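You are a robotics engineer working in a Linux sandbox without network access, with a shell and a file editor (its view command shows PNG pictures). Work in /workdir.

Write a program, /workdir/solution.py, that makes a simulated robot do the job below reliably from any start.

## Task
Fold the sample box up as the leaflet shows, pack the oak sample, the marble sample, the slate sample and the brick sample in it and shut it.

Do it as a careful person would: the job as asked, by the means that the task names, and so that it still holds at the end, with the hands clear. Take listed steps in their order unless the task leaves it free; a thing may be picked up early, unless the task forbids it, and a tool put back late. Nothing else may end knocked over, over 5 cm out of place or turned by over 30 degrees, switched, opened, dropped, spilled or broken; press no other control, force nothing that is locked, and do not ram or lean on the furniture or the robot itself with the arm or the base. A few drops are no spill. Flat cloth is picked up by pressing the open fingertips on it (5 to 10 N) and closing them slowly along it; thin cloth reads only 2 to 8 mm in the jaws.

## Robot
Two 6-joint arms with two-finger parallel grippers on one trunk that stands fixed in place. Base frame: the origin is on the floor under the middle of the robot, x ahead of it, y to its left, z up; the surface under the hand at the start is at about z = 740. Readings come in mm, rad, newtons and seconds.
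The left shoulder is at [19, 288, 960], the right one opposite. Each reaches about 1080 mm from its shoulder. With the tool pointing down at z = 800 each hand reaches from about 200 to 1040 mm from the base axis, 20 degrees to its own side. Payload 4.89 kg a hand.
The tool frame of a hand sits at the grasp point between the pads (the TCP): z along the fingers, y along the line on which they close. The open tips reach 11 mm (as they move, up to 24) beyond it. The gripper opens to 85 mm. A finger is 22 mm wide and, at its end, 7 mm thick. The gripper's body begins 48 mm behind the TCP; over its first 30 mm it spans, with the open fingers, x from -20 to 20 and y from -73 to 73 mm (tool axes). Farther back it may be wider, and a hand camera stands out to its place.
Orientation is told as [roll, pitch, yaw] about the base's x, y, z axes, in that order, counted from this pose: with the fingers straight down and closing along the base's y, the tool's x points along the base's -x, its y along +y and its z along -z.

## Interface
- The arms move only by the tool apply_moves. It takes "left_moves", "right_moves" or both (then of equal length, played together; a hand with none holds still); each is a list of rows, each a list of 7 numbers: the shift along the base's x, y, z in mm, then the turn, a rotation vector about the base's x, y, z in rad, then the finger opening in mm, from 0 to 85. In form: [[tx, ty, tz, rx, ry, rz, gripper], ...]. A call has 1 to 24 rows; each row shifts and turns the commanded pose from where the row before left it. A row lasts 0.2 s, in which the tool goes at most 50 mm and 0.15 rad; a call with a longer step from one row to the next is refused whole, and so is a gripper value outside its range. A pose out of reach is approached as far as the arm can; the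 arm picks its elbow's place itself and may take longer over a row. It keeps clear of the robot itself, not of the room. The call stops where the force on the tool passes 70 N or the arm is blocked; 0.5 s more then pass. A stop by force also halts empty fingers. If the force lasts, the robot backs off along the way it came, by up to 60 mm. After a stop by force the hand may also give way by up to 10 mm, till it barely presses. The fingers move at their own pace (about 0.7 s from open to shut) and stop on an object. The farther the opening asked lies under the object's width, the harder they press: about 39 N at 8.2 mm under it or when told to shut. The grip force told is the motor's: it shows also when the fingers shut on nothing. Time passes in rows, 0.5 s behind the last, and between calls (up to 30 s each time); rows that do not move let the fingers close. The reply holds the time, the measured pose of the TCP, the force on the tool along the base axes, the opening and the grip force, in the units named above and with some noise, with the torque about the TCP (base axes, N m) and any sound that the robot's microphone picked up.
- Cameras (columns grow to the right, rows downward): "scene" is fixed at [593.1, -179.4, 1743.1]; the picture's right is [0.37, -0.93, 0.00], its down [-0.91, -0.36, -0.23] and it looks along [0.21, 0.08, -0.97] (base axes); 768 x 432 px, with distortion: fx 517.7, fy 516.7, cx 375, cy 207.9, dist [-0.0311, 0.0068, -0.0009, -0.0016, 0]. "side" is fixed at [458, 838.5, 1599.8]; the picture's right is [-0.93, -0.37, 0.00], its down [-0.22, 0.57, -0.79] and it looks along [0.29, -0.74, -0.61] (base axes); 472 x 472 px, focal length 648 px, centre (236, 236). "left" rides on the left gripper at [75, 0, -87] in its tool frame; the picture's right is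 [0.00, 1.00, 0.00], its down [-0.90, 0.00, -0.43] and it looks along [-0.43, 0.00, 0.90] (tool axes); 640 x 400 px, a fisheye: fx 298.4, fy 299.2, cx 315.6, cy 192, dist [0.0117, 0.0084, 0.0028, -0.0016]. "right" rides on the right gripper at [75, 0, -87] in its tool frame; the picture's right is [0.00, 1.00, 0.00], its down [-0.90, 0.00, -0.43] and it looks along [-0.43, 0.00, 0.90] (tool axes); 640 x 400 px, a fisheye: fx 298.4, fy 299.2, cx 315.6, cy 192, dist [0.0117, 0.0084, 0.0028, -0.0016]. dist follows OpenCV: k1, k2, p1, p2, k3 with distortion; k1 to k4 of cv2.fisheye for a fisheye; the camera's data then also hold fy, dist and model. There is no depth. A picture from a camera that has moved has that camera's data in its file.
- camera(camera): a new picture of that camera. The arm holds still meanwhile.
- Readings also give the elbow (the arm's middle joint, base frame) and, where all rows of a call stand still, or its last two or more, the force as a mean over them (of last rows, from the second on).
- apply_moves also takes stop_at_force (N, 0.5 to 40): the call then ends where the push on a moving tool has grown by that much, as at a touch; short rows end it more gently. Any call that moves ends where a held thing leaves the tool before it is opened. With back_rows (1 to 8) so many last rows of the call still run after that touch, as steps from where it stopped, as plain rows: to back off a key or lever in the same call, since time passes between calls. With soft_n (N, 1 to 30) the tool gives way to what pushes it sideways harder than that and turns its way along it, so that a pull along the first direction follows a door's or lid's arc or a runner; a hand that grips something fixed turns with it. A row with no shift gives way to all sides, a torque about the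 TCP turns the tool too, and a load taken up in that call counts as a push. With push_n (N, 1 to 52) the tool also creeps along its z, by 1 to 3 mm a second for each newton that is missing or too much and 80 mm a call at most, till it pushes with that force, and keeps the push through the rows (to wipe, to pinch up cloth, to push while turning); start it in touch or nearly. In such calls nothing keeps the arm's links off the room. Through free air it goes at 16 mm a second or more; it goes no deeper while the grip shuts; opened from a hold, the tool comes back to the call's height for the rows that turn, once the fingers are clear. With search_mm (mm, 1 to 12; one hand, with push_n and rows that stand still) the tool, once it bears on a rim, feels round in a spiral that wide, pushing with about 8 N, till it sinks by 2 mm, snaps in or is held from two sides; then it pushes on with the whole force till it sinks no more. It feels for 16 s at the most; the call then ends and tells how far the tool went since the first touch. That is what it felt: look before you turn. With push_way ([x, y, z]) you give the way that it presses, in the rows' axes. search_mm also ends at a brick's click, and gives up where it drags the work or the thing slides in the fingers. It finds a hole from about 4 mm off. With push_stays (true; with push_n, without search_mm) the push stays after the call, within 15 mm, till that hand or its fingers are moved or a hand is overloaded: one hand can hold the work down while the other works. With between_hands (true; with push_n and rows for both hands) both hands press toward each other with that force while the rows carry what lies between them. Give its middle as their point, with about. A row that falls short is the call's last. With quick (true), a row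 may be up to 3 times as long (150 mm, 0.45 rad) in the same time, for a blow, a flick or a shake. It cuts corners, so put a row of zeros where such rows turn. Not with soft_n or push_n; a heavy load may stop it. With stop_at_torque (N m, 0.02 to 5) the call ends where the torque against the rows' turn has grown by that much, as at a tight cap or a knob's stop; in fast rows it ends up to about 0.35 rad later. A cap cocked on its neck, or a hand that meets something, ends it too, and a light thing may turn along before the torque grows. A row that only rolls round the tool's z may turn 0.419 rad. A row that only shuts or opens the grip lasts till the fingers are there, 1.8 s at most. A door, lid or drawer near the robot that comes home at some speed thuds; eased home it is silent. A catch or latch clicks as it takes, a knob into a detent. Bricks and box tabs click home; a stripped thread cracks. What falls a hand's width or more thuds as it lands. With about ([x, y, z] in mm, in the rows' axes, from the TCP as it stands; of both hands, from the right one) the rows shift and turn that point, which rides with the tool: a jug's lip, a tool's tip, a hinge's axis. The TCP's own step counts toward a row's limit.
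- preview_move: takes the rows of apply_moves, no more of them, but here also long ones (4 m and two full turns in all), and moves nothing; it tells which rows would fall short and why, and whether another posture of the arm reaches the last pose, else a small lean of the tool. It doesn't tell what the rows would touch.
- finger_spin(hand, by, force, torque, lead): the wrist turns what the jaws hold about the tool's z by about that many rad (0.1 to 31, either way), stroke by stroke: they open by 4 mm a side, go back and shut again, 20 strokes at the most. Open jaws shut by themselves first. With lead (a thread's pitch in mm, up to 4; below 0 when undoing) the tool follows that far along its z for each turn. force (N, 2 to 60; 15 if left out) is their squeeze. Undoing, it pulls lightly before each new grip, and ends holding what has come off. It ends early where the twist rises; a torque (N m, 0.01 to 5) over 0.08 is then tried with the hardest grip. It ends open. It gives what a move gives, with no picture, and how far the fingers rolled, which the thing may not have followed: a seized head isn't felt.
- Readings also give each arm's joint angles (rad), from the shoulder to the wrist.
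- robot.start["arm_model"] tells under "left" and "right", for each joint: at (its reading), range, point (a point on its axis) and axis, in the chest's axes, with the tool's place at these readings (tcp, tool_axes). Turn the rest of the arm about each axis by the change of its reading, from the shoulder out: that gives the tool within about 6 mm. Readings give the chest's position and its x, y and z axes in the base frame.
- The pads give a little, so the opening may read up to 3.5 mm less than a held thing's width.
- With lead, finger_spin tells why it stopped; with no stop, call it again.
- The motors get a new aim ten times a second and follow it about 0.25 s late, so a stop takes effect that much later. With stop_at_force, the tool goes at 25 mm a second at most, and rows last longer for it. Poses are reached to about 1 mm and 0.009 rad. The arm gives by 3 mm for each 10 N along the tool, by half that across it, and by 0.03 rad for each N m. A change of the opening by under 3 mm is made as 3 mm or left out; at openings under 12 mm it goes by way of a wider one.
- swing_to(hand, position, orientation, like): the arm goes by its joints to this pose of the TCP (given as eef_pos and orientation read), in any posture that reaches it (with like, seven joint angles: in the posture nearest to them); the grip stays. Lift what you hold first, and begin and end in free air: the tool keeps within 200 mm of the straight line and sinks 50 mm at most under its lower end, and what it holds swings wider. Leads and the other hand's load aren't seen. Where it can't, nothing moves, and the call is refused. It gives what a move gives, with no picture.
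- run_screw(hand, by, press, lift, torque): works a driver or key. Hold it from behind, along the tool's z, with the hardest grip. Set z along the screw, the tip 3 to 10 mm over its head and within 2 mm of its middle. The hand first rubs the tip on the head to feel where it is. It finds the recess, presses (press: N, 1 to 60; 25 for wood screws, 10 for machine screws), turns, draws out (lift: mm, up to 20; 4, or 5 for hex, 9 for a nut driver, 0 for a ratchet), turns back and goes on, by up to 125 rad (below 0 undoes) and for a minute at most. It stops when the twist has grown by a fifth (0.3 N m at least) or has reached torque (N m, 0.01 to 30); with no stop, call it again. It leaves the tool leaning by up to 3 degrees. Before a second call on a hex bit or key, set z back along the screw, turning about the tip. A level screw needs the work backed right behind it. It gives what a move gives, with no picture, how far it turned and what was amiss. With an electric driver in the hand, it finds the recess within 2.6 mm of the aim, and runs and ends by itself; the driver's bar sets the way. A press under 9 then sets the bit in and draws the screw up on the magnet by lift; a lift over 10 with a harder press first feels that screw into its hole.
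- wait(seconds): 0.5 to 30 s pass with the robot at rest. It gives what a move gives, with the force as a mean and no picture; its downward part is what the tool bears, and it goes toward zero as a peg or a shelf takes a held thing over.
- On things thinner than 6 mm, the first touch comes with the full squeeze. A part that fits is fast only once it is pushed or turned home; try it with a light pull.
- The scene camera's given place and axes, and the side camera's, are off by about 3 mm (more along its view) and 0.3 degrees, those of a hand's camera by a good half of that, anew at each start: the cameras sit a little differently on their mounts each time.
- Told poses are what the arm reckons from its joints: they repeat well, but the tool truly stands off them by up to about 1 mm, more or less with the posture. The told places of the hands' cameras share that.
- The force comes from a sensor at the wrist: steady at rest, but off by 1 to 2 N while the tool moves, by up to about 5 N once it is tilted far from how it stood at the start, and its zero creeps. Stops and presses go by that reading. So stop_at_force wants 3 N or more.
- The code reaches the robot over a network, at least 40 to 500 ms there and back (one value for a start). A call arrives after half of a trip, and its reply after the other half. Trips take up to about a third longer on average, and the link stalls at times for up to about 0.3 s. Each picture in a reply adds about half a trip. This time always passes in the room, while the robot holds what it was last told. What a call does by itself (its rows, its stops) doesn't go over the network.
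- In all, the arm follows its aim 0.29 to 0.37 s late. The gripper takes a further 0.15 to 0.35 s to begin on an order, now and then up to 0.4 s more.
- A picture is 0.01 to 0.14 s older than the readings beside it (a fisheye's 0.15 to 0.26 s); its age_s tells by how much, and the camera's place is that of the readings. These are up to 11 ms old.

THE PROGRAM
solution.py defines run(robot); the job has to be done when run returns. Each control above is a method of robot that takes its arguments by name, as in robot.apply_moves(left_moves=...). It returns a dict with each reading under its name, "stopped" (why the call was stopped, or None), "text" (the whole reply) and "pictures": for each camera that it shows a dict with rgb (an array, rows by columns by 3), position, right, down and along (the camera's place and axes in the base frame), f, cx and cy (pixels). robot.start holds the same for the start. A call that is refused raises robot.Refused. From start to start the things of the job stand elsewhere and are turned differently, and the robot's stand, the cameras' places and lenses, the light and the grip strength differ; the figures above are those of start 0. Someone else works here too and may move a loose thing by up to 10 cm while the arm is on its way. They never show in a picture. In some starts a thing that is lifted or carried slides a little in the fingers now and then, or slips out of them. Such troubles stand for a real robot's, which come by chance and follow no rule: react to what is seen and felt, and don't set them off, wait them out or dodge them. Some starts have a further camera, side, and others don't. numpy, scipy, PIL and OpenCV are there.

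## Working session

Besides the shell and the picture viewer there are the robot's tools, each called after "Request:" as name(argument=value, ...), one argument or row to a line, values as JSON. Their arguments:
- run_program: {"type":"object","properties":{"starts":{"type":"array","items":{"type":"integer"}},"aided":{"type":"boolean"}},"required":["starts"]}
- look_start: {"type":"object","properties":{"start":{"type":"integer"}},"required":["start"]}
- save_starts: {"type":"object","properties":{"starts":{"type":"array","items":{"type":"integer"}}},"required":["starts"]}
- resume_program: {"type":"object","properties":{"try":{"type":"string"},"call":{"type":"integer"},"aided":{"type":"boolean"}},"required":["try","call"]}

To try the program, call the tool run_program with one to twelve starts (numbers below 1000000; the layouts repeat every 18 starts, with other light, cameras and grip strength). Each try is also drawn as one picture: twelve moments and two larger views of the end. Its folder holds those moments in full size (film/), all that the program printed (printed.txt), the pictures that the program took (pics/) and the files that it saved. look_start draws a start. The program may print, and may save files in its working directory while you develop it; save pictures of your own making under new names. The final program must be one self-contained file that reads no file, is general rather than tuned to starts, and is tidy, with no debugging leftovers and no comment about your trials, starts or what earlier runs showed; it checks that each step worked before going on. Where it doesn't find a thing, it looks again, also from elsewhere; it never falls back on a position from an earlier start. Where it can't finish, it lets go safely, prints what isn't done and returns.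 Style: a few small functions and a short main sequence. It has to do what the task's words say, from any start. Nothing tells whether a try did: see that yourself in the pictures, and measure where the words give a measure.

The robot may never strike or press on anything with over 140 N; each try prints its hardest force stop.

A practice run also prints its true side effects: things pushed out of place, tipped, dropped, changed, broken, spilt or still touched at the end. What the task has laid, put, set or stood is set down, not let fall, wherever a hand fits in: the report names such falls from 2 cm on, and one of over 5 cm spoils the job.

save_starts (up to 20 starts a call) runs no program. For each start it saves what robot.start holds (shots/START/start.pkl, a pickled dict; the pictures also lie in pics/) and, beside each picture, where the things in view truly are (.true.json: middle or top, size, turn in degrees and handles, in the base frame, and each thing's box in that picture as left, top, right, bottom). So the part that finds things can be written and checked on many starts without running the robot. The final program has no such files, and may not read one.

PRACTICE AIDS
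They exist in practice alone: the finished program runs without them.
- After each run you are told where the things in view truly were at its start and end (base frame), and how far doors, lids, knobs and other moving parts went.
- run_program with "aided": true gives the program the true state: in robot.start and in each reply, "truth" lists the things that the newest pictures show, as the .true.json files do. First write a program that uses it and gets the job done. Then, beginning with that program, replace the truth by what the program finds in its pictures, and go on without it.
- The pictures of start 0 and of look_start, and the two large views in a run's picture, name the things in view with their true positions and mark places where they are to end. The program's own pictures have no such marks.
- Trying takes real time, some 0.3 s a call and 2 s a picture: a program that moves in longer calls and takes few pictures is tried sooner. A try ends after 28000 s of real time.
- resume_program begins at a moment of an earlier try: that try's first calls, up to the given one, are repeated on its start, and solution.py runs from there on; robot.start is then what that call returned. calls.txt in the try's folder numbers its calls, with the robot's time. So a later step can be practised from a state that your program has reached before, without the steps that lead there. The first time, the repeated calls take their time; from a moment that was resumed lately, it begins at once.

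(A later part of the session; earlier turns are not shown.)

```bash
cd /workdir && cat src/e_fold.py src/f_pack.py
```

```text
# ---------------------------------------------------------------- folding

def holder(box, hand, x, y, z, lean=25):
    """Shut fingers that lean toward the hand's own end, with their lowest edge at a point."""
    return box.tip([x, y, z], turn(X, -END[hand] * lean), 0, (0, 7 * END[hand], 0))


def hold_down(arms, box, hand):
    """See that this hand, and only it, presses the box's floor on the table."""
    def pose(z):
        if hand == 'K':
            return holder(box, 'K', 5, 50, z)
        return box.tip([5, -40, z], turn(X, 25) @ turn(Z, 90), 0, (11, 0, 0))

    if not arms.holds_down(hand):
        arms.travel(**{hand: [pose(80), pose(14)]})
        arms.move(**{hand: [pose(2)]}, step=2.5)
        arms.press(hand, 30, push_stays=True)
    for other in END.keys() - {hand}:
        if arms.holds_down(other):
            arms.lift(other, 80)


def bend(arms, hand, pose, start, peak, back, seconds):
    """Lead a panel from start to peak, let its crease set there and come back. Returns how hard it pushed."""
    def sweep(a, b):
        arms.move(**{hand: [pose(angle) for angle in np.linspace(a, b, int(abs(b - a) / 9) + 2)[1:]]})

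    sweep(start, peak)
    pushed = arms.feel(hand, seconds)
    sweep(peak, back)
    return np.linalg.norm(pushed - arms.feel(hand, 1))


def raise_far_side(arms, box):
    """Rock the blank over the table's edge, slip a finger under its far side and bend that up."""
    def fork(x, z, opening=64):
        lean = turn(Y, 23) @ turn(X, 18) @ turn(Z, 90)
        return box.tip([x, -10, z], lean, opening, (11, -opening / 2, 0))

    def under(a):
        run, rise = outer_face(30, a)
        return fork(FLOOR_X + run, rise - 1, 64 if a < 60 else 44)

    def rocker(x, z):
        return holder(box, 'K', x, 50, z)

    place_blank(arms, box)
    calibrate(arms, box)
    arms.travel(K=[rocker(-101, 70), rocker(-101, 6)], F=[fork(134, 70), fork(134, 3)])
    lever = 90 - box.table.depth(box.origin)
    arms.move(K=[rocker(-101, 2 * HALF - lever * sin(8.5))], step=4)
    arms.move(F=[fork(113, 3)], step=10)
    arms.move(K=[rocker(-101, 6)], step=4)
    arms.lift('K', 70)
    hold_down(arms, box, 'K')
    push = bend(arms, 'F', under, 15, 110, 40, 2)
    arms.travel(F=[fork(128, 22), fork(128, 80)])
    if push < 1.5:
        arms.lift('K', 80)
        raise Failed('the far side stayed flat')
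    box.folds['far side'] = 55


def fold_side(arms, box, where):
    s, name = SIDE[where], f'{where} side'

    def pose(a, out=0):
        run, rise = outer_face(30, a)
        lean = turn(X, 15) @ turn(Y, s * np.interp(a, [10, 40], [25, 12]))
        return box.tip([s * (FLOOR_X + run + out), -40, HALF + rise], lean, 0, (s * 11, -7, 0))

    hold_down(arms, box, 'K')
    locate(arms, box, ['far side'])
    start, out = (40, 16) if where == 'far' else (-34, 26)
    clear = pose(start, out)
    arms.travel(F=[shifted(clear, (box.table.z + 110 - clear[0][2]) * Z), clear, pose(start)])
    push = bend(arms, 'F', pose, start, 162, 65, 8)
    arms.lift('F', 60)
    require(push > 2.5, f'the {name} did not go along')
    box.folds.update({name: 87, f'{where} front ear': -15, f'{where} back ear': -15})
    if where == 'near':
        locate(arms, box)


def fold_ear(arms, box, hand, where):
    s, end = SIDE[where], END[hand]
    name = f"{where} {'front' if hand == 'F' else 'back'} ear"

    def pose(a, z=14):
        along, normal = np.array([-s * sin(a), end * cos(a)]), np.array([s * cos(a), end * sin(a)])
        gap = HALF + np.abs(normal) @ [11, 10]
        return box.tip([*([s * 87, end * 88] + 36 * along + gap * normal), z], turn(X, -end * 10))

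    hold_down(arms, box, 'K' if hand == 'F' else 'F')
    arms.travel(**{hand: [pose(-45, 70), pose(-45)]})
    push = bend(arms, hand, pose, -45, 155, 60, 3)
    arms.lift(hand, 56)
    require(push > 0.2, f'the {name} did not go along')
    box.folds[name] = 87


def raise_front_wall(arms, box):
    """Reach under the front wall where it overhangs the table, and bend it up against the ears."""
    def pose(a, x=-70):
        run, rise = outer_face(27, a)
        offset = (-11 * max(0, cos(a)), 7, 0)
        return box.tip([x, -FLOOR_Y - run, HALF + rise], turn(Z, 30) @ turn(Y, -55), 0, offset)

    hold_down(arms, box, 'K')
    clear = pose(-40, -120)
    arms.travel(F=[shifted(clear, 100 * Z), clear, pose(-40)])
    push = bend(arms, 'F', pose, -40, 88, 30, 3)
    arms.travel(F=[clear, shifted(clear, box.axes @ [0, -40, 130])])
    require(push > 1.5, 'the front wall did not go along')
    box.folds['front wall'] = 50


def hook_front_wall(arms, box):
    """Bend the front wall's upper part inward with shut fingers: open ones would give way."""
    def against(hinge, radius, a):
        lean, normal = turn(X, 20), np.array([0, -sin(a), -cos(a)])
        outline = np.array([(0, -7, 0), (0, 7, 0), (0, -13, -4), (0, 13, -4)]) @ (lean @ DOWN).T
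        gap = HALF + np.max(outline @ -normal)
        return box.tip([0, hinge[0] - radius * cos(a), hinge[1] + radius * sin(a)] + gap * normal, lean)

    foot, top = (-FLOOR_Y, HALF), (-FLOOR_Y - 3, HALF + WALL)
    hold_down(arms, box, 'K')
    start = against(foot, 70, 28)
    arms.travel(F=[shifted(start, 80 * Z), start])
    arms.move(F=[against(foot, 70, a) for a in range(40, 81, 10)])
    push = bend(arms, 'F', lambda a: against(top, 25 + a / 15, a), 80, 192, 100, 4)
    arms.travel(F=[box.tip([0, -130, 110], turn(X, 20))])
    require(push > 1.5, 'the inner wall did not go along')


def roll_front_wall(arms, box):
    """Roll the inner wall down over the ears between the jaws, till it lies against the front wall."""
    def inner_pad(y, z, lean=30, opening=60):
        return box.tip([0, y, z], turn(X, lean), opening, (0, opening / 2, 0))

    def down(a, out):
        run, rise = outer_face(30, 180 + a)
        lean = np.interp(a, [0, 30, 60], [30, 15, 0])
        opening = round((WALL_TOP + HALF - run + 1) / cos(lean))
        return inner_pad(WALL_TOP - FLOOR_Y - run - out, HALF + WALL + rise + 1, lean, opening)

    def pinch(lean, width):
        return shifted(box.tip([0, -92, 14], turn(X, lean), width, (0, -width / 2, 0)), opening=3)

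    def close(*poses, step=40):
        with suppress(Slipped):
            arms.move(F=poses, step=step)

    hold_down(arms, box, 'K')
    arms.travel(F=[inner_pad(-135, 120), inner_pad(-135, 56), inner_pad(-110, 58)])
    arms.move(F=[inner_pad(-90, 62), inner_pad(-72, 62), inner_pad(-66, 58), inner_pad(-62, 50), *[down(0, 7)] * 2])
    for a, out in ((15, 7), (30, 7), (42, 7), (54, 5), (62, 1)):
        close(down(a, out), down(a, out))
    # The tabs scrape over the floor, so the inner pad has to lift the inner wall as it pushes: the hand rocks.
    for _ in range(5):
        close(*[pinch(0, 20)] * 4)
        close(pinch(6, 18), pinch(13, 15), step=0.8)
        close(pinch(0, 10), step=1)
        rolled = 6.5 < arms.read('F', 'opening') < 11 and arms.fingertips('F')[2] < 30
        if rolled:
            break
        arms.grip('F', round(arms.read('F', 'opening') + 3))
    arms.grip('F', 27)
    arms.lift('F', 70)
    require(rolled, 'the inner wall did not roll in')


def lock_front_wall(arms, box):
    """Pinch the double wall and push down till its tabs click into the floor's slots, then press it home."""
    def fingers(z, opening):
        return box.tip([0, -88, z], np.eye(3), opening)

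    hold_down(arms, box, 'K')
    arms.travel(F=[fingers(70, 34), fingers(24, 34)])
    arms.grip('F', 7)
    with suppress(Slipped):
        arms.press('F', 35, rows=8)
    arms.grip('F', 27)
    arms.travel(F=[fingers(70, 27), *[fingers(70, 0)] * 3])
    arms.travel(F=[fingers(48, 0)])
    for force in (12, 40):
        arms.press('F', force, rows=6)
    arms.lift('F', 50)
    require(arms.clicks, 'the tabs did not click')
    box.folds.update({'front wall': 90, 'wall top': 90, 'inner wall': 90, 'far side': 89, 'near side': 89})
    locate(arms, box)


def raise_back_wall(arms, box):
    """Lift the lid by its overhanging wing till the back wall stands."""
    def pose(a, x=-97):
        flat = max(0, cos(a))
        point = [x, FLOOR_Y + 105 * cos(a) + 14 * sin(a), 105 * sin(a) - 12 * flat]
        return box.tip(point, turn(Y, -55), 0, (-11 * flat, 0, 0))

    hold_down(arms, box, 'F')
    clear = pose(-6, -150)
    arms.travel(K=[shifted(clear, 100 * Z), clear, pose(0)])
    bend(arms, 'K', pose, 0, 96, 32, 8)
    arms.travel(K=[pose(32, -160), shifted(pose(32, -160), 200 * Z)])
    box.folds['back wall'] = 40
    locate(arms, box, ['back wall'], 'K', 385)
    require(box.folds['back wall'] > 22, 'the back wall did not stay up')


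def twist(arms, box, name, pose, peak):
    """Pinch a panel of the lid with K and turn it about its hinge. pose takes an angle, an opening and a setback."""
    hold_down(arms, box, 'F')
    start = box.folds[name]
    arms.travel(K=[pose(start, 36, 110), pose(start, 36, 50), pose(start, 36, 0)])
    if arms.grip('K', 0) < 1.5:
        arms.travel(K=[pose(start, 36, 0)] * 3 + [pose(start, 36, 110)])
        locate(arms, box, ['back wall'], 'K', 385)
        raise Failed(f'the fingers missed the {name}')
    box.folds[name] = 20
    bend(arms, 'K', lambda a: pose(a, 0, 0), start, peak, 67, 5)
    require(arms.read('K', 'opening') > 1.5, f'the {name} slid out of the fingers')
    arms.travel(K=[pose(67, 24, 0)] * 4 + [pose(67, 24, 90)])
    box.folds[name] = 66
    locate(arms, box, ['back wall'], 'K', 385)


def fold_wing(arms, box, where):
    s, wall = SIDE[where], box.folds['back wall']

    def pose(a, opening, back):
        wing = turn(X, wall - 90) @ turn(Z, -s * a)
        lean = wing @ turn(Y, s * 20)
        return box.tip(on_lid(wall, 0, s * LID_X, 136) + wing @ (s * 20 * X) + lean @ (back * Z), lean, opening)

    twist(arms, box, f'{where} wing', pose, 115)


def fold_flap(arms, box):
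    wall = box.folds['back wall']

    def pose(a, opening, back):
        lean = turn(X, wall - 90 + a)
        return box.tip(on_lid(wall, 0, 0, LID) + lean @ ((13 + back) * Z), lean, opening)

    twist(arms, box, 'flap', pose, 112)


# ---------------------------------------------------------------- packing

def open_lid_wide(arms, box):
    """Press the lid back, out of the way of the wrists."""
    def pose(a):
        return holder(box, 'K', 0, FLOOR_Y + 80 * cos(a), 2 * HALF + 80 * sin(a), 0)

    hold_down(arms, box, 'F')
    arms.travel(K=[pose(70), pose(box.folds['back wall'] + 8)])
    bend(arms, 'K', pose, box.folds['back wall'] + 8, 6, 45, 4)
    arms.lift('K', 120)
    box.folds['back wall'] = 20
    locate(arms, box, ['back wall'], 'K', 385)
    require(box.folds['back wall'] < 28, 'the lid sprang up again')


def find_sample(arms, box, name):
    """The place and yaw of a sample's top, wherever it is in reach."""
    for cam in arms.overviews():
        score, place, yaw = match_sample(cam, box.table, name, box.table.point(195, 0, SAMPLE_TOP), (200, 420), 3)
        if score > GOOD_MATCH[name]:
            return place, yaw
    raise Failed(f'the {name} sample is not to be seen')


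def lean_to_reach(place):
    """How far the nearer hand's fingers have to point outward to reach a place on the table."""
    ahead = np.sqrt(880 ** 2 - (420 - abs(place[1])) ** 2)
    return np.clip(np.degrees(np.arcsin(np.clip((place[0] - 60 - ahead) / 260, 0, 1))), 10, 38)


def pick(arms, box, hand, name, place, yaw, lean):
    """Look at a sample again from close by, feel for what it lies on, and grip it just above that."""
    def fingers(point):
        return tool_pose(point, turn(Z, yaw) @ turn(Y, -lean), 62)

    for height in (110, 70):
        cam = arms.look_from(hand, fingers(place + [-25, 0, height]))
        score, place, yaw = match_sample(cam, box.table, name, place, (30, 30), 1)
        require(score > GOOD_MATCH[name], f'the {name} sample is not where it was')
    corner = 11 * sin(lean) * Z
    arms.travel(**{hand: [fingers(place + corner + 6 * Z)]})
    arms.move(**{hand: [fingers(place + corner - 26 * Z)]}, step=3, stop_at_force=3)
    ground = arms.fingertips(hand)[2] - corner[2]
    require(ground < 12, f'a finger landed on the {name} sample')
    arms.move(**{hand: [shifted(arms.aim(hand), 4.5 * Z)]})
    require(abs(arms.grip(hand, 40) - SAMPLE) < 4, f'the fingers missed the {name} sample')
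    return ground


def put(arms, box, hand, spot, ground, lean):
    """Carry the gripped sample low past the lid and over the wall, and set it down on a spot of the box's floor."""
    start, picked = arms.fingertips(hand), arms.aim(hand)

    def fingers(x, y, height):
        return shifted(box.tip([x, y, start[2] - ground + height], turn(Y, -lean), SAMPLE), opening=40)

    way = [shifted(picked, (50 - ground) * Z), fingers(min(start[0], 230), min(start[1], 100), 50), fingers(*spot, 50)]
    arms.move(**{hand: way}, step=25)
    arms.move(**{hand: [fingers(*spot, -3)]}, step=3, stop_at_force=4)
    landed = arms.fingertips(hand)[2] - start[2] + ground < 10
    if not landed:
        arms.move(**{hand: way[::-1]}, step=25)
        arms.move(**{hand: [shifted(picked, -4 * Z)]}, step=3, stop_at_force=4)
    arms.grip(hand, 54)
    arms.lift(hand, 100)
    require(landed, 'something is in the way')


def pack(arms, box, name):
    """Put a sample on its own spot in the box, and see that it lies there."""
    for _ in range(5):
        find_box(arms, box, ['back wall'])
        place, yaw = find_sample(arms, box, name)
        free = [spot for spot in SPOTS if spot not in box.taken]
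        nearest = min(free, key=lambda spot: np.hypot(*(box.local(place)[:2] - spot)))
        if np.abs(box.local(place)[:2] - nearest).max() < 14:
            return box.taken.append(nearest)
        hand, lean = 'K' if place[1] * box.mirror > 0 else 'F', lean_to_reach(place)
        try:
            ground = pick(arms, box, hand, name, place, yaw, lean)
            put(arms, box, hand, free[-1 if lean > 28 else 0], ground, lean)
        except Failed as trouble:
            print(f'Packing the {name} sample: {trouble}')
            withdraw(arms, hand)
    raise Failed(f'the {name} sample is not in its place')


# ---------------------------------------------------------------- shutting

def tuck_wings(arms, box):
    """Squeeze both wings inward and swing the lid by them till they sit inside the sides."""
    def fingers(stations, x, up=0):
        return {hand: [box.tip(on_lid(wall, lid, end * x, 125, 20) + up * Z, lean(hand, lid), 0, (end * 11, 0, 0))
                       for wall, lid in stations] for hand, end in END.items()}

    def lean(hand, lid):
        return turn(X, np.interp(lid, [8, 72], [-25, -50])) @ turn(Y, 15) if hand == 'K' else turn(Y, -25)

    arms.park()
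    locate(arms, box, height=300)
    start, upright, low = (box.folds['back wall'], box.folds['lid']), (89, max(8, box.folds['lid'])), (89, 72)
    arms.travel(**fingers([start], 115, 120))
    arms.travel(**fingers([start], 115))
    arms.move(**fingers([start], 79.5), step=6)
    arms.move(**fingers([*np.linspace(start, upright, 9)[1:], *np.linspace(upright, low, 13)[1:]], 79.5))
    arms.move(**fingers([low], 110), step=10)
    arms.park()
    box.folds.update({'back wall': 90, 'lid': 64, 'far wing': 87, 'near wing': 87})
    with suppress(Failed):
        locate(arms, box, ['lid'], height=330)
        if box.folds['lid'] > 50:
            return
    box.folds.update({'back wall': 52, 'lid': 30, 'far wing': 66, 'near wing': 66})
    locate(arms, box, ['back wall', 'lid'], height=330)
    raise Failed('the lid sprang open again')


def tuck_flap(arms, box):
    """With K behind the box, F lowers the lid with one finger and steers the flap in with the other."""
    def backing(y, z):
        return box.tip([0, y, z], turn(X, 3) @ turn(Z, -90), 0, (-11, 0, 0))

    def inner_finger(lid, along):
        return box.tip(on_lid(90, lid, 0, along, -HALF), turn(X, 26), 36, (0, 18, 0))

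    arms.travel(K=[backing(125, 150), backing(125, 24), backing(93.5, 24)],
                F=[inner_finger(45, 160), inner_finger(52, 164), inner_finger(56, 165)])
    arms.move(F=[inner_finger(lid, 166) for lid in (64, 70, 76)], step=8)
    arms.move(F=[inner_finger(76, 141)], step=4)
    arms.move(F=[inner_finger(80.5, 139.5)], step=3)
    arms.move(F=[inner_finger(80.5, 164)], step=6)
    jammed = arms.move(F=[inner_finger(90.3, 164)], step=4, stop_at_force=10)
    arms.travel(F=[shifted(arms.aim('F'), box.axes @ [0, -10, 80])], K=[backing(125, 60)])
    arms.park()
    box.folds.update({'lid': 90, 'flap': 90})
    locate(arms, box, ['lid'])
    require(not jammed and box.folds['lid'] > 86, 'the flap did not go in')


def push_onto_table(arms, box):
    """Push the shut box clear of the table's edge."""
    def fingers(x, z):
        return box.tip([x, 0, z], np.eye(3), 85, (-11, 0, 0))

    way = 125 - box.table.depth(box.origin)
    if way > 20:
        arms.travel(F=[fingers(-110, 100), fingers(-110, 18)])
        arms.move(F=[fingers(way - FLOOR_X, 18)], step=8)
        arms.travel(F=[fingers(way - 110, 18), fingers(way - 110, 100)])
    find_box(arms, box)


# ---------------------------------------------------------------- the job

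STEPS = [
    ('raise the far side', raise_far_side),
    *[(f'fold the {where} side', fold_side, where) for where in SIDE],
    *[(f'fold the {where} front ear', fold_ear, 'F', where) for where in ('near', 'far')],
    ('raise the front wall', raise_front_wall),
    ('crease the inner wall', hook_front_wall),
    ('roll the inner wall in', roll_front_wall),
    ('lock the front wall', lock_front_wall),
    *[(f'fold the {where} back ear', fold_ear, 'K', where) for where in SIDE],
    ('raise the back wall', raise_back_wall),
    *[(f'fold the {where} wing', fold_wing, where) for where in ('near', 'far')],
    ('fold the flap', fold_flap),
    ('open the lid wide', open_lid_wide),
    *[(f'pack the {name} sample', pack, name) for name in SAMPLE_COLOURS],
    ('tuck the wings in', tuck_wings),
    ('tuck the flap in', tuck_flap),
    ('push the box onto the table', push_onto_table)]


def withdraw(arms, hand):
    """Set down a sample if the hand holds one, let go, and back the hand off along its fingers and upward."""
    width = arms.read(hand, 'opening')
    with suppress(Failed):
        if width > arms.aim(hand)[2] + 1.5:
            if width > 40:
                arms.move(**{hand: [shifted(arms.aim(hand), -arms.fingertips(hand)[2] * Z)]}, step=4, stop_at_force=4)
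            arms.grip(hand, min(85, width + 10))
    if arms.fingertips(hand)[2] < 180:
        with suppress(Failed):
            back = shifted(arms.aim(hand), -50 * arms.aim(hand)[1][:, 2])
            arms.travel(**{hand: [back, arms.raised(back, 150)]})


def attempt(arms, box, title, step, *details):
    """Do a step, up to three times. Tells whether it worked."""
    for _ in range(3):
        try:
            step(arms, box, *details)
            return True
        except (Failed, arms.robot.Refused) as trouble:
            print(f'Trying to {title}: {trouble}')
            for hand in END:
                if not arms.holds_down(hand):
                    withdraw(arms, hand)
    return False


def run(robot):
    box = Box(Table())
    arms = Arms(robot, box)
    for index, step in enumerate(STEPS):
        if not attempt(arms, box, *step):
            for hand in END:
                withdraw(arms, hand)
            print('Not done:', '; '.join(title for title, *_ in STEPS[index:]))
            return
    print('The box is folded, packed and shut.')
```

```bash
cd /workdir && cat dev/mk.py dev/dbg.py dev/mv.sh && ls runs | tail -10 && cat runs/034_start6/printed.txt | tail -30
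```

```text
"""mk.py final | mk.py dev [stop] [try index]"""
import sys, glob, json, os
src=''.join(open(f).read() for f in sorted(glob.glob('/workdir/src/*.py')))
if sys.argv[1]!='final':
    stop=int(sys.argv[2]) if len(sys.argv)>2 else 99; resume=None
    if len(sys.argv)>4:
        d=glob.glob(f'/workdir/runs/{sys.argv[3]}*')[0]
        resume=json.load(open(glob.glob(d+'/**/states.json',recursive=True)[0]))[sys.argv[4]]; print('resume',d.split('/')[-1],'call',resume['calls'])
    src+=f'\n_STOP, _RESUME, _TRUE = {stop}, {resume!r}, range(99)\n_EVERY = [{os.environ.get("EVERY","")}]\n'+open('/workdir/dev/dbg.py').read()
open('/workdir/solution.py','w').write(src); compile(src,'s','exec')


# ======== development logging ========
import json as _json, time as _time
np.set_printoptions(precision=1, suppress=True, linewidth=200)
_S = dict(calls=0, truth=[], arms=None, states={})
def _short(n):
    for a, b in (('sample box ', ''), ('left ', 'L'), ('right ', 'R'), ('front ', 'f'), ('back ', 'b'), ('lid wing', 'wg'), ('lid flap', 'flap'), ('ear', 'e'), ('side', 's'), ('inner wall', 'in'), ('wall top', 'top'), ('wall', 'w')): n = n.replace(a, b)
    return n
def _true_pose():
    T = {t['name'].replace('sample box ', ''): t for t in _S['truth']}
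    if 'sample box' not in T: return None
    A, B = [0j], [complex(*T['sample box']['centre'][:2])]
    flat = all(abs(t.get('now', 0)) < 0.5 for t in T.values())
    piv = {'back wall': 91.5j, 'front wall': -91.5j, 'left side': -86.5, 'right side': 86.5}
    if flat: piv.update({'lid': 130.6j, 'lid flap': 303.4j, 'wall top': -130.6j, 'inner wall': -137.3j})
    for n, p in piv.items():
        if n in T: A.append(p); B.append(complex(*T[n]['pivot'][:2]))
    A, B = np.array(A), np.array(B)
    r = np.sum((B - B.mean()) * np.conj(A - A.mean())) + 1e-3 * np.exp(1j * np.radians(T['sample box']['yaw'])); r /= abs(r); o = B.mean() - r * A.mean()
    return np.array([o.real, o.imag, (np.degrees(np.angle(r)) + 90) % 180 - 90])
class _Robot:
    def __init__(s, r): s.r = r; s.start = r.start; s.Refused = r.Refused; s.aided = 'truth' in r.start
    def __getattr__(s, name):
        def call(**kw):
            rep = getattr(s.r, name)(**kw); _S['calls'] += 1
            if name == 'camera': _S['truth'] = rep.get('truth') or []
            extra = [l[:110] for l in rep['text'].split('\n') if name != 'camera' and not l.startswith(('clock', 'left_', 'right_', 'chest', 'left joints', 'right joints', 'truth')) and 'as much as was asked' not in l]
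            if extra: print('   !!', _S['calls'], extra)
            if 'left_ft_force' in rep:
                _log.write(f"{_S['calls']} {rep['clock']} {name} " + ' '.join(f"|{h} {_S['arms'].box.local(np.array(rep[d+'_eef_pos']) + (Rotation.from_euler('xyz', rep[d+'_orientation']).as_matrix() @ DOWN)[:, 2] * finger_reach(rep[d+'_opening']))} F{np.array(rep[d+'_ft_force']) @ _S['arms'].box.axes} g{rep[d+'_opening']}" for h, d in ((h, _S['arms'].side(h)) for h in 'FK')) + f' {extra or ""}\n'); _log.flush()
                if name == 'apply_moves' and _S.get('index') in _EVERY and s.aided:
                    hand = 'K' if _S['arms'].side('K') + '_moves' in kw and _S['arms'].side('F') + '_moves' not in kw else 'F'
                    T = {}
                    for c in ([_S['arms'].side(hand)] + (['scene'] if _S['index'] > 10 else [])):
                        T.update({t['name']: t for t in s.r.camera(camera=c).get('truth') or []}); _S['calls'] += 1
                    _log.write('        ' + ' '.join(f"{_short(n)}{t['now']:.0f}" for n, t in sorted(T.items()) if abs(t.get('now', 0)) > 0.5 and not ('ear' in n and 'back' in n or 'side' in n and 'inside' not in n and 85 < t['now'] < 92)) + '\n')
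            return rep
        return call
_log = open('moves.txt', 'w')
def _angles(arms, *cams):
    if not arms.robot.aided: return
    T = {}
    for c in cams:
        arms.robot.camera(camera=arms.side(c) if c in END else c); T.update({t['name']: t for t in _S['truth']})
    print('     true', _true_pose(), ' '.join(f"{_short(n)}{t['now']:.0f}" for n, t in sorted(T.items()) if abs(t.get('now', 0)) > 0.5))
_fit_box, _match_sample, _bend, _attempt, _calibrate = fit_box, match_sample, bend, attempt, calibrate
def fit_box(cam, box, hinges=(), ways=(X, Y)):
    seen, q = _fit_box(cam, box, hinges, ways); t = _true_pose(); p = np.array([*seen.origin[:2], seen.yaw])
    if q > 0.55 or 'model' in cam and cam['model'] == 'fisheye':
        print(f"   fit#{_S['calls']} q{q:.2f}", p, f'z{seen.origin[2]:.1f}' if len(ways) > 2 else '', *([] if t is None else ['err', p - t]), *[f'{_short(h)}{seen.folds[h]:.0f}' for h in hinges])
    else: print(f'   fit q{q:.2f}', end='')
    return seen, q
def match_sample(cam, table, name, middle, half, step):
    sc, p, yaw = _match_sample(cam, table, name, middle, half, step)
    t = [t for t in _S['truth'] if t['name'] == name + ' sample']
    print(f"   {name}#{_S['calls']} {sc:.2f}", p[:2], yaw, *(['err', p[:2] - t[0]['centre'][:2], (yaw - t[0]['yaw'] + 45) % 90 - 45] if t else []))
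    return sc, p, yaw
def bend(*a):
    push = _bend(*a); print(f'   push {push:.1f}'); return push
def calibrate(arms, box):
    _calibrate(arms, box); t = _true_pose()
    print('   cal', box.origin, f'edge {box.table.edge:.1f} {box.table.yaw}', *([] if t is None else ['err', np.array([*box.origin[:2], box.yaw]) - t]), *arms.camera_shifts.values())
def attempt(arms, box, title, step, *details):
    index = [s[0] for s in STEPS].index(title); _S['arms'] = arms; _S['index'] = index
    if _RESUME and index < _RESUME['index']: return True
    if _RESUME and index == _RESUME['index']:
        r = _RESUME; box.table.z, box.table.edge, box.table.yaw = r['table']; box.origin, box.yaw, box.mirror, box.folds = np.array(r['origin']), r['yaw'], r['mirror'], r['folds']
        box.folds = {**dict.fromkeys(PANELS, 0.0), **box.folds}; arms.clicks = r.get('clicks', 0); box.taken = [tuple(t) for t in r['taken']]; arms.camera_shifts = {k: np.array(v) for k, v in r['shifts'].items()}; _S['calls'] = r['calls']
        arms.aims = {k: (np.array(v[0]), np.array(v[1]), v[2]) for k, v in r['aims'].items()}
    if index > _STOP: return True
    _S['states'][index] = dict(index=index, calls=_S['calls'], table=[box.table.z, box.table.edge, box.table.yaw], origin=box.origin, yaw=box.yaw, mirror=box.mirror, folds=dict(box.folds), taken=list(box.taken), shifts=dict(arms.camera_shifts), aims=dict(arms.aims), clicks=arms.clicks)
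    _json.dump(_S['states'], open('states.json', 'w'), default=lambda a: np.asarray(a).tolist())
    if index == _STOP: return True
    print(f"[{index}] {title} #{_S['calls']} t{arms.reading['clock']:.0f}"); _log.write(f'[{index}] {title}\n')
    ok = _attempt(arms, box, title, step, *details)
    if index in _TRUE: _angles(arms, *(['F'] if index < 9 else ['K'] if index < 16 else ['scene']))
    return ok
_run = run
def run(robot):
    robot = _Robot(robot)
    if 'left_eef_pos' not in robot.start: robot.start = {**robot.start, **robot.r.wait(seconds=0.5)}
    _run(robot)
#!/bin/bash
# compact view of moves.txt: mv.sh run [F|K|B]
f=$(ls -d /workdir/runs/$1*)/moves.txt
case ${2:-F} in F) sed -E 's/\|K [^]]*\] F[^]]*\] g[0-9.]*//' $f;; K) sed -E 's/\|F [^]]*\] F[^]]*\] g[0-9.]*//' $f;; *) cat $f;; esac | sed -E 's/ [0-9.]+ apply_moves//; s/ +/ /g; s/\[ /[/g' | awk '/^ /{printf "%s", $0; next}{printf "\n%s", substr($0,1,170)}END{print ""}'
025_start0
026_start0
027_start0
028_start6
029_start6
030_start6
031_start6
032_start6
033_start6
034_start6
   oak#184 0.58 [1007.4  133.1] 3 err [-0.6  0.1] 0.0
   oak#186 0.68 [1007.   132.6] 3 err [-1.  -0.4] 0.0
   fit#196 q0.97 [698.7 -78.4   1.2]  err [-0.3 -2.4  0.2] bw10
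   oak#198 0.55 [ 728.3 -109.8] 9 err [-2.7 -1.8] 7.0
     true [699. -76.   1.] Lwg66 flap64
[17] pack the marble sample #199 t467
   fit#201 q0.98 [699.2 -78.4   1.4]  err [ 0.2 -2.4  0.4] bw11
   marble#203 0.77 [1009.7   54.3] -3 err [1.7 0.3] 1.0
   marble#205 0.69 [1008.2   53.9] -3 err [ 0.2 -0.1] 1.0
   marble#207 0.59 [1008.7   53.4] -5 err [ 0.7 -0.6] -1.0
   fit#217 q0.97 [699.1 -78.4   1.4]  err [ 0.1 -2.4  0.4] bw11
   marble#219 0.94 [663.7 -45.7] 3 err [-1.3 -1.7] 1.0
     true [699. -76.   1.] Lwg66 flap64
[18] pack the slate sample #220 t509
   fit#222 q0.98 [699.3 -79.    1.4]  err [ 0.3 -3.   0.4] bw11
   slate#224 0.37 [1008.4  -26.8] -3 err [ 0.4 -1.8] -1.0
   slate#226 0.44 [1006.   -26.1] -3 err [-2.  -1.1] -1.0
   slate#228 0.52 [1006.6  -26.5] -1 err [-1.4 -1.5] 1.0
   fit#238 q0.97 [698.7 -78.4   1.3]  err [-0.3 -1.4  0.3] bw11
   slate#240 0.58 [ 667.2 -111.6] 3 err [-1.8 -0.6] 2.0
     true [699. -77.   1.] Lwg66 flap64
[19] pack the brick sample #241 t551
   fit#243 q0.98 [699.3 -78.4   1.4]  err [ 0.3 -1.4  0.4] bw11
   brick#245 0.63 [1007.  -105.1] 9 err [-1.  -1.1] 4.0
   brick#247 0.55 [1006.6 -105.6] 5 err [-1.4 -1.6] 0.0
   brick#249 0.56 [1006.3 -106. ] 5 err [-1.7 -2. ] 0.0
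   fit#259 q0.97 [699.2 -78.5   1.3]  err [ 0.2 -1.5  0.3] bw10
   brick#261 0.71 [726.8 -45.4] 3 err [-2.2 -2.4] 2.0
     true [699. -77.   1.] Lwg66 flap64
The box is folded, packed and shut.
```

```bash
cd /workdir && cat dev/reach.py dev/dry.py && sed -n 1,200p dev/s3.py
```

```text
import numpy as np
def margin(side, p, R):
    """817 less the shoulder-wrist distance; side +1 left"""
    W = p - 242*R[:,2] - [60, side*420, 960]
    rho = np.hypot(W[0], W[1]); phi = np.arctan2(W[1], W[0]) + side*np.arcsin(134/rho)
    u = np.array([np.cos(phi), np.sin(phi), 0]); n = np.array([-u[1], u[0], 0])
    a = np.cross(n, R[:,2]); s5 = np.linalg.norm(a); a /= s5
    a = -a
    P = W - 100*a
    return 816.8 - np.hypot(P@u, P[2]), s5
if __name__=='__main__':
    R0=np.diag([-1.,1,-1])
    print(margin(1,np.array([585,114.5,1012]),R0), 817-np.hypot(492.4,294.1), margin(-1,np.array([638.6,-417.7,1074.2]),R0))
import sys, glob; sys.path.insert(0,'dev')
from reach import margin
exec(''.join(open(f).read() for f in sorted(glob.glob('src/*.py'))))
class Dry(Arms):
    def __init__(s, box): s.box=box; s.aims={k:tool_pose(np.array([430,y,1010.]),np.eye(3)) for k,y in (('left',430),('right',-430))}; s.w={}; s.reading={}; s.rows=0
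    def move(s, step=40, **o):
        paths=s.paths({h:o.pop(h) for h in END if h in o}, step); s.rows+=max(map(len,paths.values()))+3
        for h,path in paths.items():
            for p in path[1:]:
                m,s5=margin(1 if s.side(h)=='left' else -1,p[0],p[1]); a,b=s.w.get(h,(999,9)); s.w[h]=(min(a,m),min(b,s5))
            s.aims[s.side(h)]=path[-1]
    def measured(s,h): return s.aim(h)[:2]
    def read(s,h,n): return {'opening':max(s.aim(h)[2],9)}.get(n)
    def feel(s,*a): return np.zeros(3)
    def picture(s,c): return {}
require=lambda *a:None
place_blank=calibrate=find_box=lambda *a:None
fit_box=lambda cam,box,*a,**k:(box,1)
res={}
for edge,dy in ((600,0),(650,0),(655,-10),(655,10)):
    box=Box(Table()); box.table.edge=edge; box.origin=box.table.point(WORK_DEPTH,WORK_Y+dy); arms=Dry(box)
    for title,f,*a in STEPS:
        if f is pack: continue
        arms.w={}; arms.rows=0; f(arms,box,*a)
        res.setdefault(title,[]).append(' '.join(f'{h}{v[0]:4.0f}/{v[1]:.2f}' for h,v in sorted(arms.w.items())))
    res[title]
for t,v in res.items(): print(f'{t:28}',' | '.join(f'{x:21}' for x in v))
for p in ((1008,0),(1008,25),(1008,54),(1008,104),(1008,134),(1008,203),(990,2),(958,4),(958,75),(958,174),(1030,0),(900,0)):
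    L=lean_to_reach(p); print(p, round(L), [round(margin(1,*tool_pose(np.array([p[0]+dx,p[1],z]),turn(Z,yaw)@turn(Y,-L),62)[:2])[0]) for dx,z,yaw in ((0,750,0),(0,750,7),(-25,871,7))], round(margin(1,*tool_pose(np.array([p[0]-80,min(p[1],25),800]),turn(Y,-L),48)[:2])[0]), round(margin(1,*tool_pose(np.array([p[0]-311+31,-106,750]),turn(Y,-L),48)[:2])[0]))
LEAN = {'F': 1, 'K': -1}
def holder(b, h, x, y, z): return b.tip([x,y,z], Rx(LEAN[h]*25), 0, (0, -7*LEAN[h], 0))
def hold_at(b, h, x, y, n=25, z=2.7):
    b.go(**{h: [holder(b,h,x,y,70), holder(b,h,x,y,z+8)]}, sync=True)
    b.go(**{h: holder(b,h,x,y,z-1)}, step=3)
    b.hold(h, n)
def arc(r, a, t=1.35):
    """(outward, up) of a point on the outer face of a panel folded by a, from its hinge"""
    return r*cos(a) + t*sin(a), 1.35 + r*sin(a) - t*cos(a)
def far_side(b, edge=600):
    piv = edge - b.o[0]
    K = lambda x, z: holder(b, 'K', x, 50, z)
    RF = Ry(27) @ Rz(90)
    F = lambda x, z, g=56: b.tip([x, -5, z], RF, g, (0,-g/2,0))
    b.go(K=[K(-101,60), K(-101,6)], F=[F(140,80), F(140,4.5)], sync=True); b.show('ready')
    L = piv + 90
    b.go(K=K(-101, 2.7 - L*sin(8.5)), step=4); b.ang('F')
    b.go(F=F(113,4.5), step=10); b.show('under')
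    b.go(K=[K(-101,6)], step=4); b.ang('F')
    b.go(K=[K(-101,45), K(5,45), K(5,14)])
    b.go(K=K(5,2), step=2); b.show('down')
    b.hold('K', 30); b.ang('F', upd=True)
    P = lambda a, g=24: F(86.5 + arc(30,a)[0], arc(30,a)[1], g)
    b.go(F=[P(a, 56) for a in (20,30,40,50,60)] + [P(a, 40) for a in range(70,111,10)]); b.wait(2); b.show('110'); b.ang('F')
    b.go(F=[P(a, 40) for a in (90,70,50)] + [F(125,25,40), F(125,80,40)]); b.ang('F', upd=True)
def side_pose(b, sx, a, r=30, y=-40):
    R = Rx(15) @ Ry(sx*np.interp(a, [110,150], [25,12])); o, u = arc(r, a)
    return b.tip([sx*(86.5 + o), y, u], R, 0, (sx*11, -7, 0))
def side(b, sx, a0, peak=162):
    p = side_pose(b, sx, a0); out = p[0] + b.B @ [sx*26,0,-3*(a0<0)]
    b.go(F=[(np.array([*out[:2], 850]), p[1], 0), (out, p[1], 0), p], sync=True)
    b.go(F=[side_pose(b, sx, a) for a in np.linspace(a0,peak,19)[1:]]); b.wait(8); b.show('over'); b.ang('F')
    b.go(F=[side_pose(b, sx, a) for a in range(140,60,-15)]); b.up('F', 50); b.ang('F', upd=True)
def ear(b, h, sx, peak=155, t=3):
    sy = -LEAN[h]; R = Rx(LEAN[h]*10)
    def P(a, z=14):
        d = np.array([-sx*sin(a), sy*cos(a)]); n = np.array([sx*cos(a), sy*sin(a)])
        gap = 1.35 + 11*abs(n[0]) + 10*abs(n[1])
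        return b.tip([*(np.array([sx*87, sy*88]) + 36*d + gap*n), z], R)
    b.go(**{h: [P(-45,70), P(-45)]}, sync=True)
    b.go(**{h: [P(a) for a in np.linspace(-45,peak,18)[1:]]}); b.wait(t)
    b.go(**{h: [P(a) for a in np.linspace(peak,60,6)[1:]] + [P(60,70)]}); b.ang(h)
def wall_pose(b, h, a, r=27, x=-70):
    sy = -LEAN[h]; R = Rz(-sy*30) @ Ry(-55); o, u = arc(r, a)
    return b.tip([x, sy*(91.5 + o), u], R, 0, (-11*max(0,cos(a)), -sy*7, 0))
def end_wall(b, h, t=8):
    p0 = wall_pose(b, h, -40); far = (p0[0] + b.B @ [-50,0,0], p0[1], 0)
    b.go(**{h: [(far[0] + [0,0,100], far[1], 0), far, p0]}, sync=True)
    b.go(**{h: [wall_pose(b, h, a) for a in np.linspace(-30, 88, 14)]}); b.wait(t); b.show('up', h); b.ang(h)
    b.go(**{h: [wall_pose(b, h, a) for a in (70,50,30)] + [far]}); b.go(**{h: b.by(h,[0,-LEAN[h]*40,130])}); b.ang(h, upd=True)
TIP = np.array([(x, y, 0) for x in (-11, 11) for y in (-7, 7)] + [(x, y, -4) for x in (-7, 7) for y in (-13, 13)])
def touch(b, p, n, R):
    """shut fingers, turned by R, against the card face with mid-plane point p and normal n"""
    n = np.array(n, float); gap = 1.35 + np.max(TIP @ (R @ R0).T @ -n)
    return b.tip(np.array(p) + gap*n, R)
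def front_touch(b, hinge, r, a, R, x=0):
    return touch(b, [x, hinge[0] - r*cos(a), hinge[1] + r*sin(a)], [0, -sin(a), -cos(a)], R)
H0, H1, H2 = (-91.5, 1.35), (-91.5, 40.55), (-84.8, 40.55)
def crease(b):
    R = Rx(20)
    lift = [front_touch(b, H0, 70, a, R) for a in (28,40,50,60,70,80,88)]
    b.go(F=[(lift[0][0] + [0,0,80], *lift[0][1:]), lift[0]], sync=True)
    b.go(F=lift[1:]); b.show('wall', 'F'); b.ang('F')
    for A in (135, 180):
        b.go(F=[front_touch(b, H1, 31 + (a-90)/15, a, R) for a in (A-30, A-15, A)]); b.show(A, 'F'); b.ang('F')
    for A in (200, 220):
        b.go(F=[front_touch(b, H2, 30, a, Rx(20 - (a-180)/3)) for a in (A-10, A)]); b.show(A, 'F'); b.ang('F')
    b.wait(5); b.show('held', 'F')
    b.go(F=[front_touch(b, H2, 30, 190, R)] + [front_touch(b, H1, 35, a, R) for a in (160,130,100)] + [b.tip([0,-130,110], R)]); b.ang('F', upd=True)
def jaw(b, hinge, r, a, lean, g, dy=0, x=0):
    """the inner finger's pad edge on the outer face of the inner wall, which points at a"""
    y = hinge[0] - r*cos(a) - 1.35*sin(a); z = hinge[1] + r*sin(a) - 1.35*cos(a)
    return b.tip([x, y + dy, z], Rx(lean), g, (0, g/2, 0))
def roll(b, dy=-2):
    R = Rx(30); g = 42
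    Q = lambda y, z: b.tip([0, y, z], R, g, (0, g/2, 0))
    b.go(F=[Q(-135,120), Q(-135,56), Q(-110,58)], sync=True)
    b.go(F=[Q(-90,62), Q(-72,62)]); b.show('wall', 'F'); b.ang('F')
    b.go(F=[jaw(b, H1, 34, a, 30, g, dy) for a in (150,165,180)]); b.show(180, 'F'); b.ang('F')
    for group in ((15,30), (42,54), (66,78), (90,)):
        way = []
        for p in group:
            lean = np.interp(p, [0,30,60,90], [30,15,5,0]); g = round((8.05 + 27*cos(p) + 1.35*sin(p))/cos(lean))
            way += [jaw(b, H2, 27, 180 + p, lean, g, dy*cos(p))]*2
        b.go(F=way, turn=0.07); b.show(p, 'F'); b.ang('F')
    b.go(F=[b.tip([0,-88,13], Rx(0), 3)]*4); b.show('pinch', 'F'); b.ang('F')
def back_wall(b):
    R = Ry(-55)
    def P(a, r=105, x=-97):
        return b.tip([x, 91.5 + r*cos(a) + 14*sin(a), r*sin(a) - 12*max(0, cos(a))], R, 0, (-11*max(0,cos(a)),0,0))
    b.go(K=[b.tip([-150,196,80], R), b.tip([-150,196,-22], R), P(0)], sync=True); b.show('under', 'K')
    for A in (30, 60, 96):
        b.go(K=[P(a) for a in np.linspace(A-30, A, 6)[1:]]); b.show(A, 'K'); b.ang('K')
    b.wait(8)
    b.go(K=[P(a) for a in (80,65,50,40)] + [P(40, x=-150)]); b.ang('K', 'scene', upd=True)
def hold_front(b, y=-40, n=30):
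    P = lambda z: b.tip([5, y, z], Rx(25) @ Rz(90), 0, (11,0,0))
    b.go(F=[P(70), P(10)], sync=True); b.go(F=P(2), step=3); b.hold('F', n)
def on_lid(A, L, x, s, n=0):
    """a point s along the lid and n off its inner face, with the back wall at A and the lid at L to it"""
    return np.array([x, 91.5 + 39.1*cos(A) + s*cos(A+L) - n*sin(A+L), 1.35 + 39.1*sin(A) + s*sin(A+L) + n*cos(A+L)])
def lid_angles(b):
    return b.T['back wall']['now'], b.T['lid']['now']
def wing(b, sx, peak=115, t=5):
    A, L = lid_angles(b); tilt = 20
    def P(a, g, back=0):
        R = Rx(A+L-90) @ Rz(-sx*a)
        p = on_lid(A, L, sx*82.3, 136) + R @ [sx*20,0,0]
        R = R @ Ry(sx*tilt)
        return b.tip(p + R @ [0,0,back], R, g)
    b.go(K=[P(0,36,110), P(0,36,50), P(0,36)], sync=True)
    b.go(K=[P(0,0)]*5); b.show('pinch', 'K'); b.ang('K')
    b.go(K=[P(a,0) for a in np.linspace(0,peak,18)[1:]]); b.wait(t); b.show('twist', 'K'); b.ang('K')
    b.go(K=[P(a,0) for a in np.linspace(peak,68,8)[1:]]); b.go(K=[P(68,24)]*3 + [P(68,24,90)]); b.ang('K', 'scene', upd=True)
def flap(b, peak=112, t=5):
    A, L = lid_angles(b)
    def P(a, g, back=0):
        R = Rx(A+L-90+a)
        return b.tip(on_lid(A, L, 0, 172.8) + R @ [0,0,13+back], R, g)
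    b.go(K=[P(0,36,90), P(0,36,40), P(0,36)], sync=True)
    b.go(K=[P(0,0)]*5); b.show('pinch', 'K')
    b.go(K=[P(a,0) for a in np.linspace(0,peak,18)[1:]]); b.wait(t); b.show('twist', 'K'); b.ang('K', 'scene')
    b.go(K=[P(a,0) for a in np.linspace(peak,66,8)[1:]]); b.go(K=[P(66,24)]*3 + [P(66,24,70)]); b.ang('K', 'scene', upd=True)
def world(b, p, R, g):
    R = R @ R0
    return (np.array(p, float) - R @ [0,0,reach(g)], R, g)
def pack(b, xy, yaw, spot):
    side = 1 if xy[1] > 0 else -1; h = 'K' if side*b.m > 0 else 'F'
    lean = np.clip(np.degrees(np.arcsin(np.clip((xy[0] - 60 - np.sqrt(880**2 - (420 - abs(xy[1]))**2))/260, 0, 1))), 10, 38)
    R = Rz(yaw) @ Ry(-lean); z = 747.5 + 11*sin(lean); back = R @ [0,0,1]
    p = np.array([*xy, z])
    b.go(**{h: [world(b, p + [-70,0,130], R, 60), world(b, p + 60*back, R, 60)]}, sync=True); b.cam(b.name[h])
    grip = world(b, p, R, 48)
    b.go(**{h: [(*grip[:2], 60)]}, step=20); b.go(**{h: [(*grip[:2], 40)]*4}); b.show(f'grip lean {lean:.0f}', h)
    Rb = b.B @ np.diag([1,b.m,1]) @ Ry(-lean); q = b.o + b.B @ [*spot, z - 742.3]
    put = world(b, q, Rb, 48)
    b.go(**{h: [(grip[0] + [-10,0,40], grip[1], 40), (grip[0] + [-50,0,90], grip[1], 40), (put[0] + [0,0,90], put[1], 40), (put[0] + [0,0,8], put[1], 40)]}, step=25); b.wait(); b.show('above', h)
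    b.go(**{h: (put[0] + [0,0,-3], put[1], 40)}, step=3, stop_at_force=4); b.show('down', h)
    b.go(**{h: [b.by(h, [0,0,0], 54)]*3 + [b.by(h, [-10,0,100], 54)]}, sync=True)
    b.go(**{h: world(b, [560, side*300, 980], Ry(-10), 54)})
def tuck_wings(b, A0=40, end=72):
    def P(h, A, L, x, up=0):
        sx = 1 if h == 'K' else -1
        R = Rx(-25) @ Ry(15) if h == 'K' else Ry(-25)
        return b.tip(on_lid(A, L, sx*x, 125, 20) + [0,0,up], R, 0, (sx*11,0,0))
    b.go(**{h: [P(h,A0,0,115,100), P(h,A0,0,115)] for h in 'FK'}, sync=True)
    b.go(**{h: P(h,A0,0,79.5) for h in 'FK'}, step=6); b.show('in'); b.ang()
    for way in ([(a, (a-A0)/6) for a in np.linspace(A0,89,9)[1:]], [(89, l) for l in np.linspace(8,38,6)[1:]], [(89, l) for l in np.linspace(38,end,7)[1:]]):
        b.go(**{h: [P(h,A,L,79.5) for A, L in way] for h in 'FK'}); b.show('lid'); b.ang()
    b.go(**{h: [P(h,89,end,95), P(h,89,end,115), P(h,89,end,125,100)] for h in 'FK'}, step=10); b.wait(3); b.ang('scene', 'F', 'K', upd=True)
def tuck_flap(b):
    RK = Rx(3) @ Rz(-90); RF = Rx(15) @ Rz(90)
    K = lambda y, z: b.tip([0,y,z], RK, 0, (-11,0,0))
    F = lambda y, z: b.tip([0,y,z], RF, 0, (-11,0,0))
    b.go(K=[K(115,130), K(115,24), K(93.5,24)], F=[F(-60,190), F(-45,150)], sync=True); b.show('ready')
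    b.go(F=[F(-45,125), F(-55,86)], step=6); b.show('lowered'); b.ang()
    b.go(F=[F(-60,105), F(-105,105), F(-105,79)], step=15); b.ang()
    b.go(F=[F(-85,77), F(-73.5,71)], step=4); b.show('in'); b.ang()
    b.go(F=[F(-75,58)], step=3); b.show('down'); b.ang()
    b.go(F=[F(-76,47)], step=3); b.show('down'); b.ang()
    b.go(F=[F(-95,50), F(-100,90)], step=8); b.ang()
    b.go(F=[F(-45,90), F(-45,75)]); b.go(F=F(-45,48), step=3); b.show('top'); b.ang()
    b.go(F=[b.cmd['F']]*3, push_n=12, push_way=[0,0,-1]); b.show('pressed'); b.ang()
    b.go(F=b.by('F',[0,-30,120]), K=b.by('K',[0,40,120])); b.wait(20); b.ang('scene','F','K')
```

```bash
cd /workdir && sed -i "s/    box.folds\['back wall'\] = 20\$/    box.folds['back wall'] = 12/" src/f_pack.py && grep -n "back wall'\] = " src/*.py && EVERY=20,21 python3 dev/mk.py dev 99 034 20
```

```text
src/e_fold.py:209:    box.folds['back wall'] = 40
src/f_pack.py:14:    box.folds['back wall'] = 12
resume 034_start6 call 262
```

Request:
resume_program(
  try="034_start6",
  call=262,
  aided=true,
)

```text
start 6: the program ran to its end; ended at 755 s after 128 calls; force stops 0; side effects: none; picture: runs/035_start6/film.png
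truly, at the start (base frame, mm): sample box middle [766.0, -4.0, 741.0], turned 6.0 degrees; oak sample middle [1008.0, 133.0, 753.0], turned -87.0 degrees; sample box inside top [765.0, -3.0, 743.0], turned 6.0 degrees; marble sample middle [1008.0, 54.0, 753.0], turned -94.0 degrees; slate sample middle [1008.0, -25.0, 753.0], turned -92.0 degrees; brick sample middle [1008.0, -104.0, 753.0], turned -85.0 degrees; sample box left lid wing middle [646.0, 204.0, 741.0], turned to 0.0 degrees (shut 90.0, open 0.0); sample box left back ear middle [649.0, 95.0, 741.0], turned to 0.0 degrees (shut 90.0, open 0.0); sample box left front ear middle [672.0, -127.0, 741.0], turned to 0.0 degrees (shut 90.0, open 0.0); sample box lid middle [743.0, 212.0, 741.0], turned to 0.0 degrees (shut 90.0, open 0.0); sample box lid flap middle [732.0, 313.0, 741.0], turned to 0.0 degrees (shut 90.0, open 0.0); sample box inner wall middle [782.0, -160.0, 741.0], turned to 0.0 degrees (shut 90.0, open 0.0); sample box wall top middle [780.0, -138.0, 741.0], turned to 0.0 degrees (shut 90.0, open 0.0); sample box back wall middle [754.0, 106.0, 741.0], turned to -0.0 degrees (shut 90.0, open 0.0); sample box front wall middle [777.0, -115.0, 741.0], turned to -0.0 degrees (shut 90.0, open 0.0); sample box left side middle [660.0, -15.0, 741.0], turned to 0.0 degrees (shut 90.0, open 0.0)
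truly, at the end (base frame, mm): sample box middle [699.0, -78.0, 741.0], turned 1.0 degrees; oak sample middle [731.0, -110.0, 751.0], turned -88.0 degrees; sample box inside top [699.0, -77.0, 743.0], turned 1.0 degrees; marble sample middle [665.0, -46.0, 751.0], turned -88.0 degrees; slate sample middle [669.0, -113.0, 751.0], turned -89.0 degrees; brick sample middle [729.0, -45.0, 751.0], turned -88.0 degrees; sample box lid flap middle [692.0, 229.0, 778.0], turned to 64.0 degrees (shut 90.0, open 0.0); sample box left lid wing middle [606.0, 137.0, 769.0], turned to 65.6 degrees (shut 90.0, open 0.0)
truly, parts that move: sample box left lid wing turns from 90 (shut) to 0 (open) degrees: 0 at the start, 0 to 65.8 on the way, 65.6 at the end; sample box left back ear turns from 90 (shut) to 0 (open) degrees: 0 at the start, 0 to 89.2 on the way, 89.1 at the end; sample box left front ear turns from 90 (shut) to 0 (open) degrees: 0 at the start, 0 to 89.5 on the way, 89.5 at the end; sample box lid turns from 90 (shut) to 0 (open) degrees: 0 at the start, -2.8 to 0.1 on the way, -2.7 at the end; sample box lid flap turns from 90 (shut) to 0 (open) degrees: 0 at the start, 0 to 64 on the way, 64 at the end; sample box inner wall turns from 90 (shut) to 0 (open) degrees: 0 at the start, 0 to 91.6 on the way, 91.6 at the end; sample box wall top turns from 90 (shut) to 0 (open) degrees: 0 at the start, 0 to 87.3 on the way, 87.3 at the end; sample box back wall turns from 90 (shut) to 0 (open) degrees: -0 at the start, -0 to 41.7 on the way, 8.4 at the end
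[20] tuck the wings in #262 t595
   fit#269 q0.74 [699.5 -82.4   1.2]  err [ 0.3 -5.8  0.4]
   !! 270 ['left hand out of reach, approached as far as the arm can: row 13 (row 13: the arm would meet the other arm; sh']
   fit#291 q0.64 [697.  -71.2   0.5]  err [-1.4  5.4 -1.1] lid76
   fit q0.43   fit#302 q0.26 [691.7  54.9  86.3]  err [ -6.7 131.5  84.7] lid39
   fit#309 q0.21 [695.5 125.8 -17.9]  err [ -2.9 202.4 -19.5] lid71
   fit#313 q0.85 [697.6 -79.    2.3]  err [-0.8 -2.4  0.7] bw-51 lid83
Trying to tuck the wings in: the lid sprang open again
   fit#320 q0.75 [698.  -80.7   2.7]  err [-0.4 -4.1  1. ]
   fit#342 q0.61 [697.5 -71.8   0. ]  err [-1.7  6.6 -1.4] lid74
   fit q0.40   fit#353 q0.28 [694.   51.8  87.7]  err [ -5.2 130.2  86.2] lid37
   fit#360 q0.46 [685.8 136.9 -14.9]  err [-13.6 215.3 -16.5] lid53
   fit#364 q0.75 [697.4 -81.7   4. ]  err [-1.8 -3.3  2.6] bw-52 lid104
Trying to tuck the wings in: the lid sprang open again
   fit#371 q0.54 [698.2 -92.5   4.8]  err [ -1.  -14.1   3.4]
   fit q0.46   fit#382 q0.41 [697.3 -68.9   4.2]  err [-1.9  9.5  2.8]
   fit#389 q0.36 [696.7 -41.3   3.7]  err [-2.7 37.1  2.1]
Trying to tuck the wings in: the box is not to be seen
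     true [699. -78.   1.] Lwg66 flap64
Not done: tuck the wings in; tuck the flap in; push the box onto the table
```

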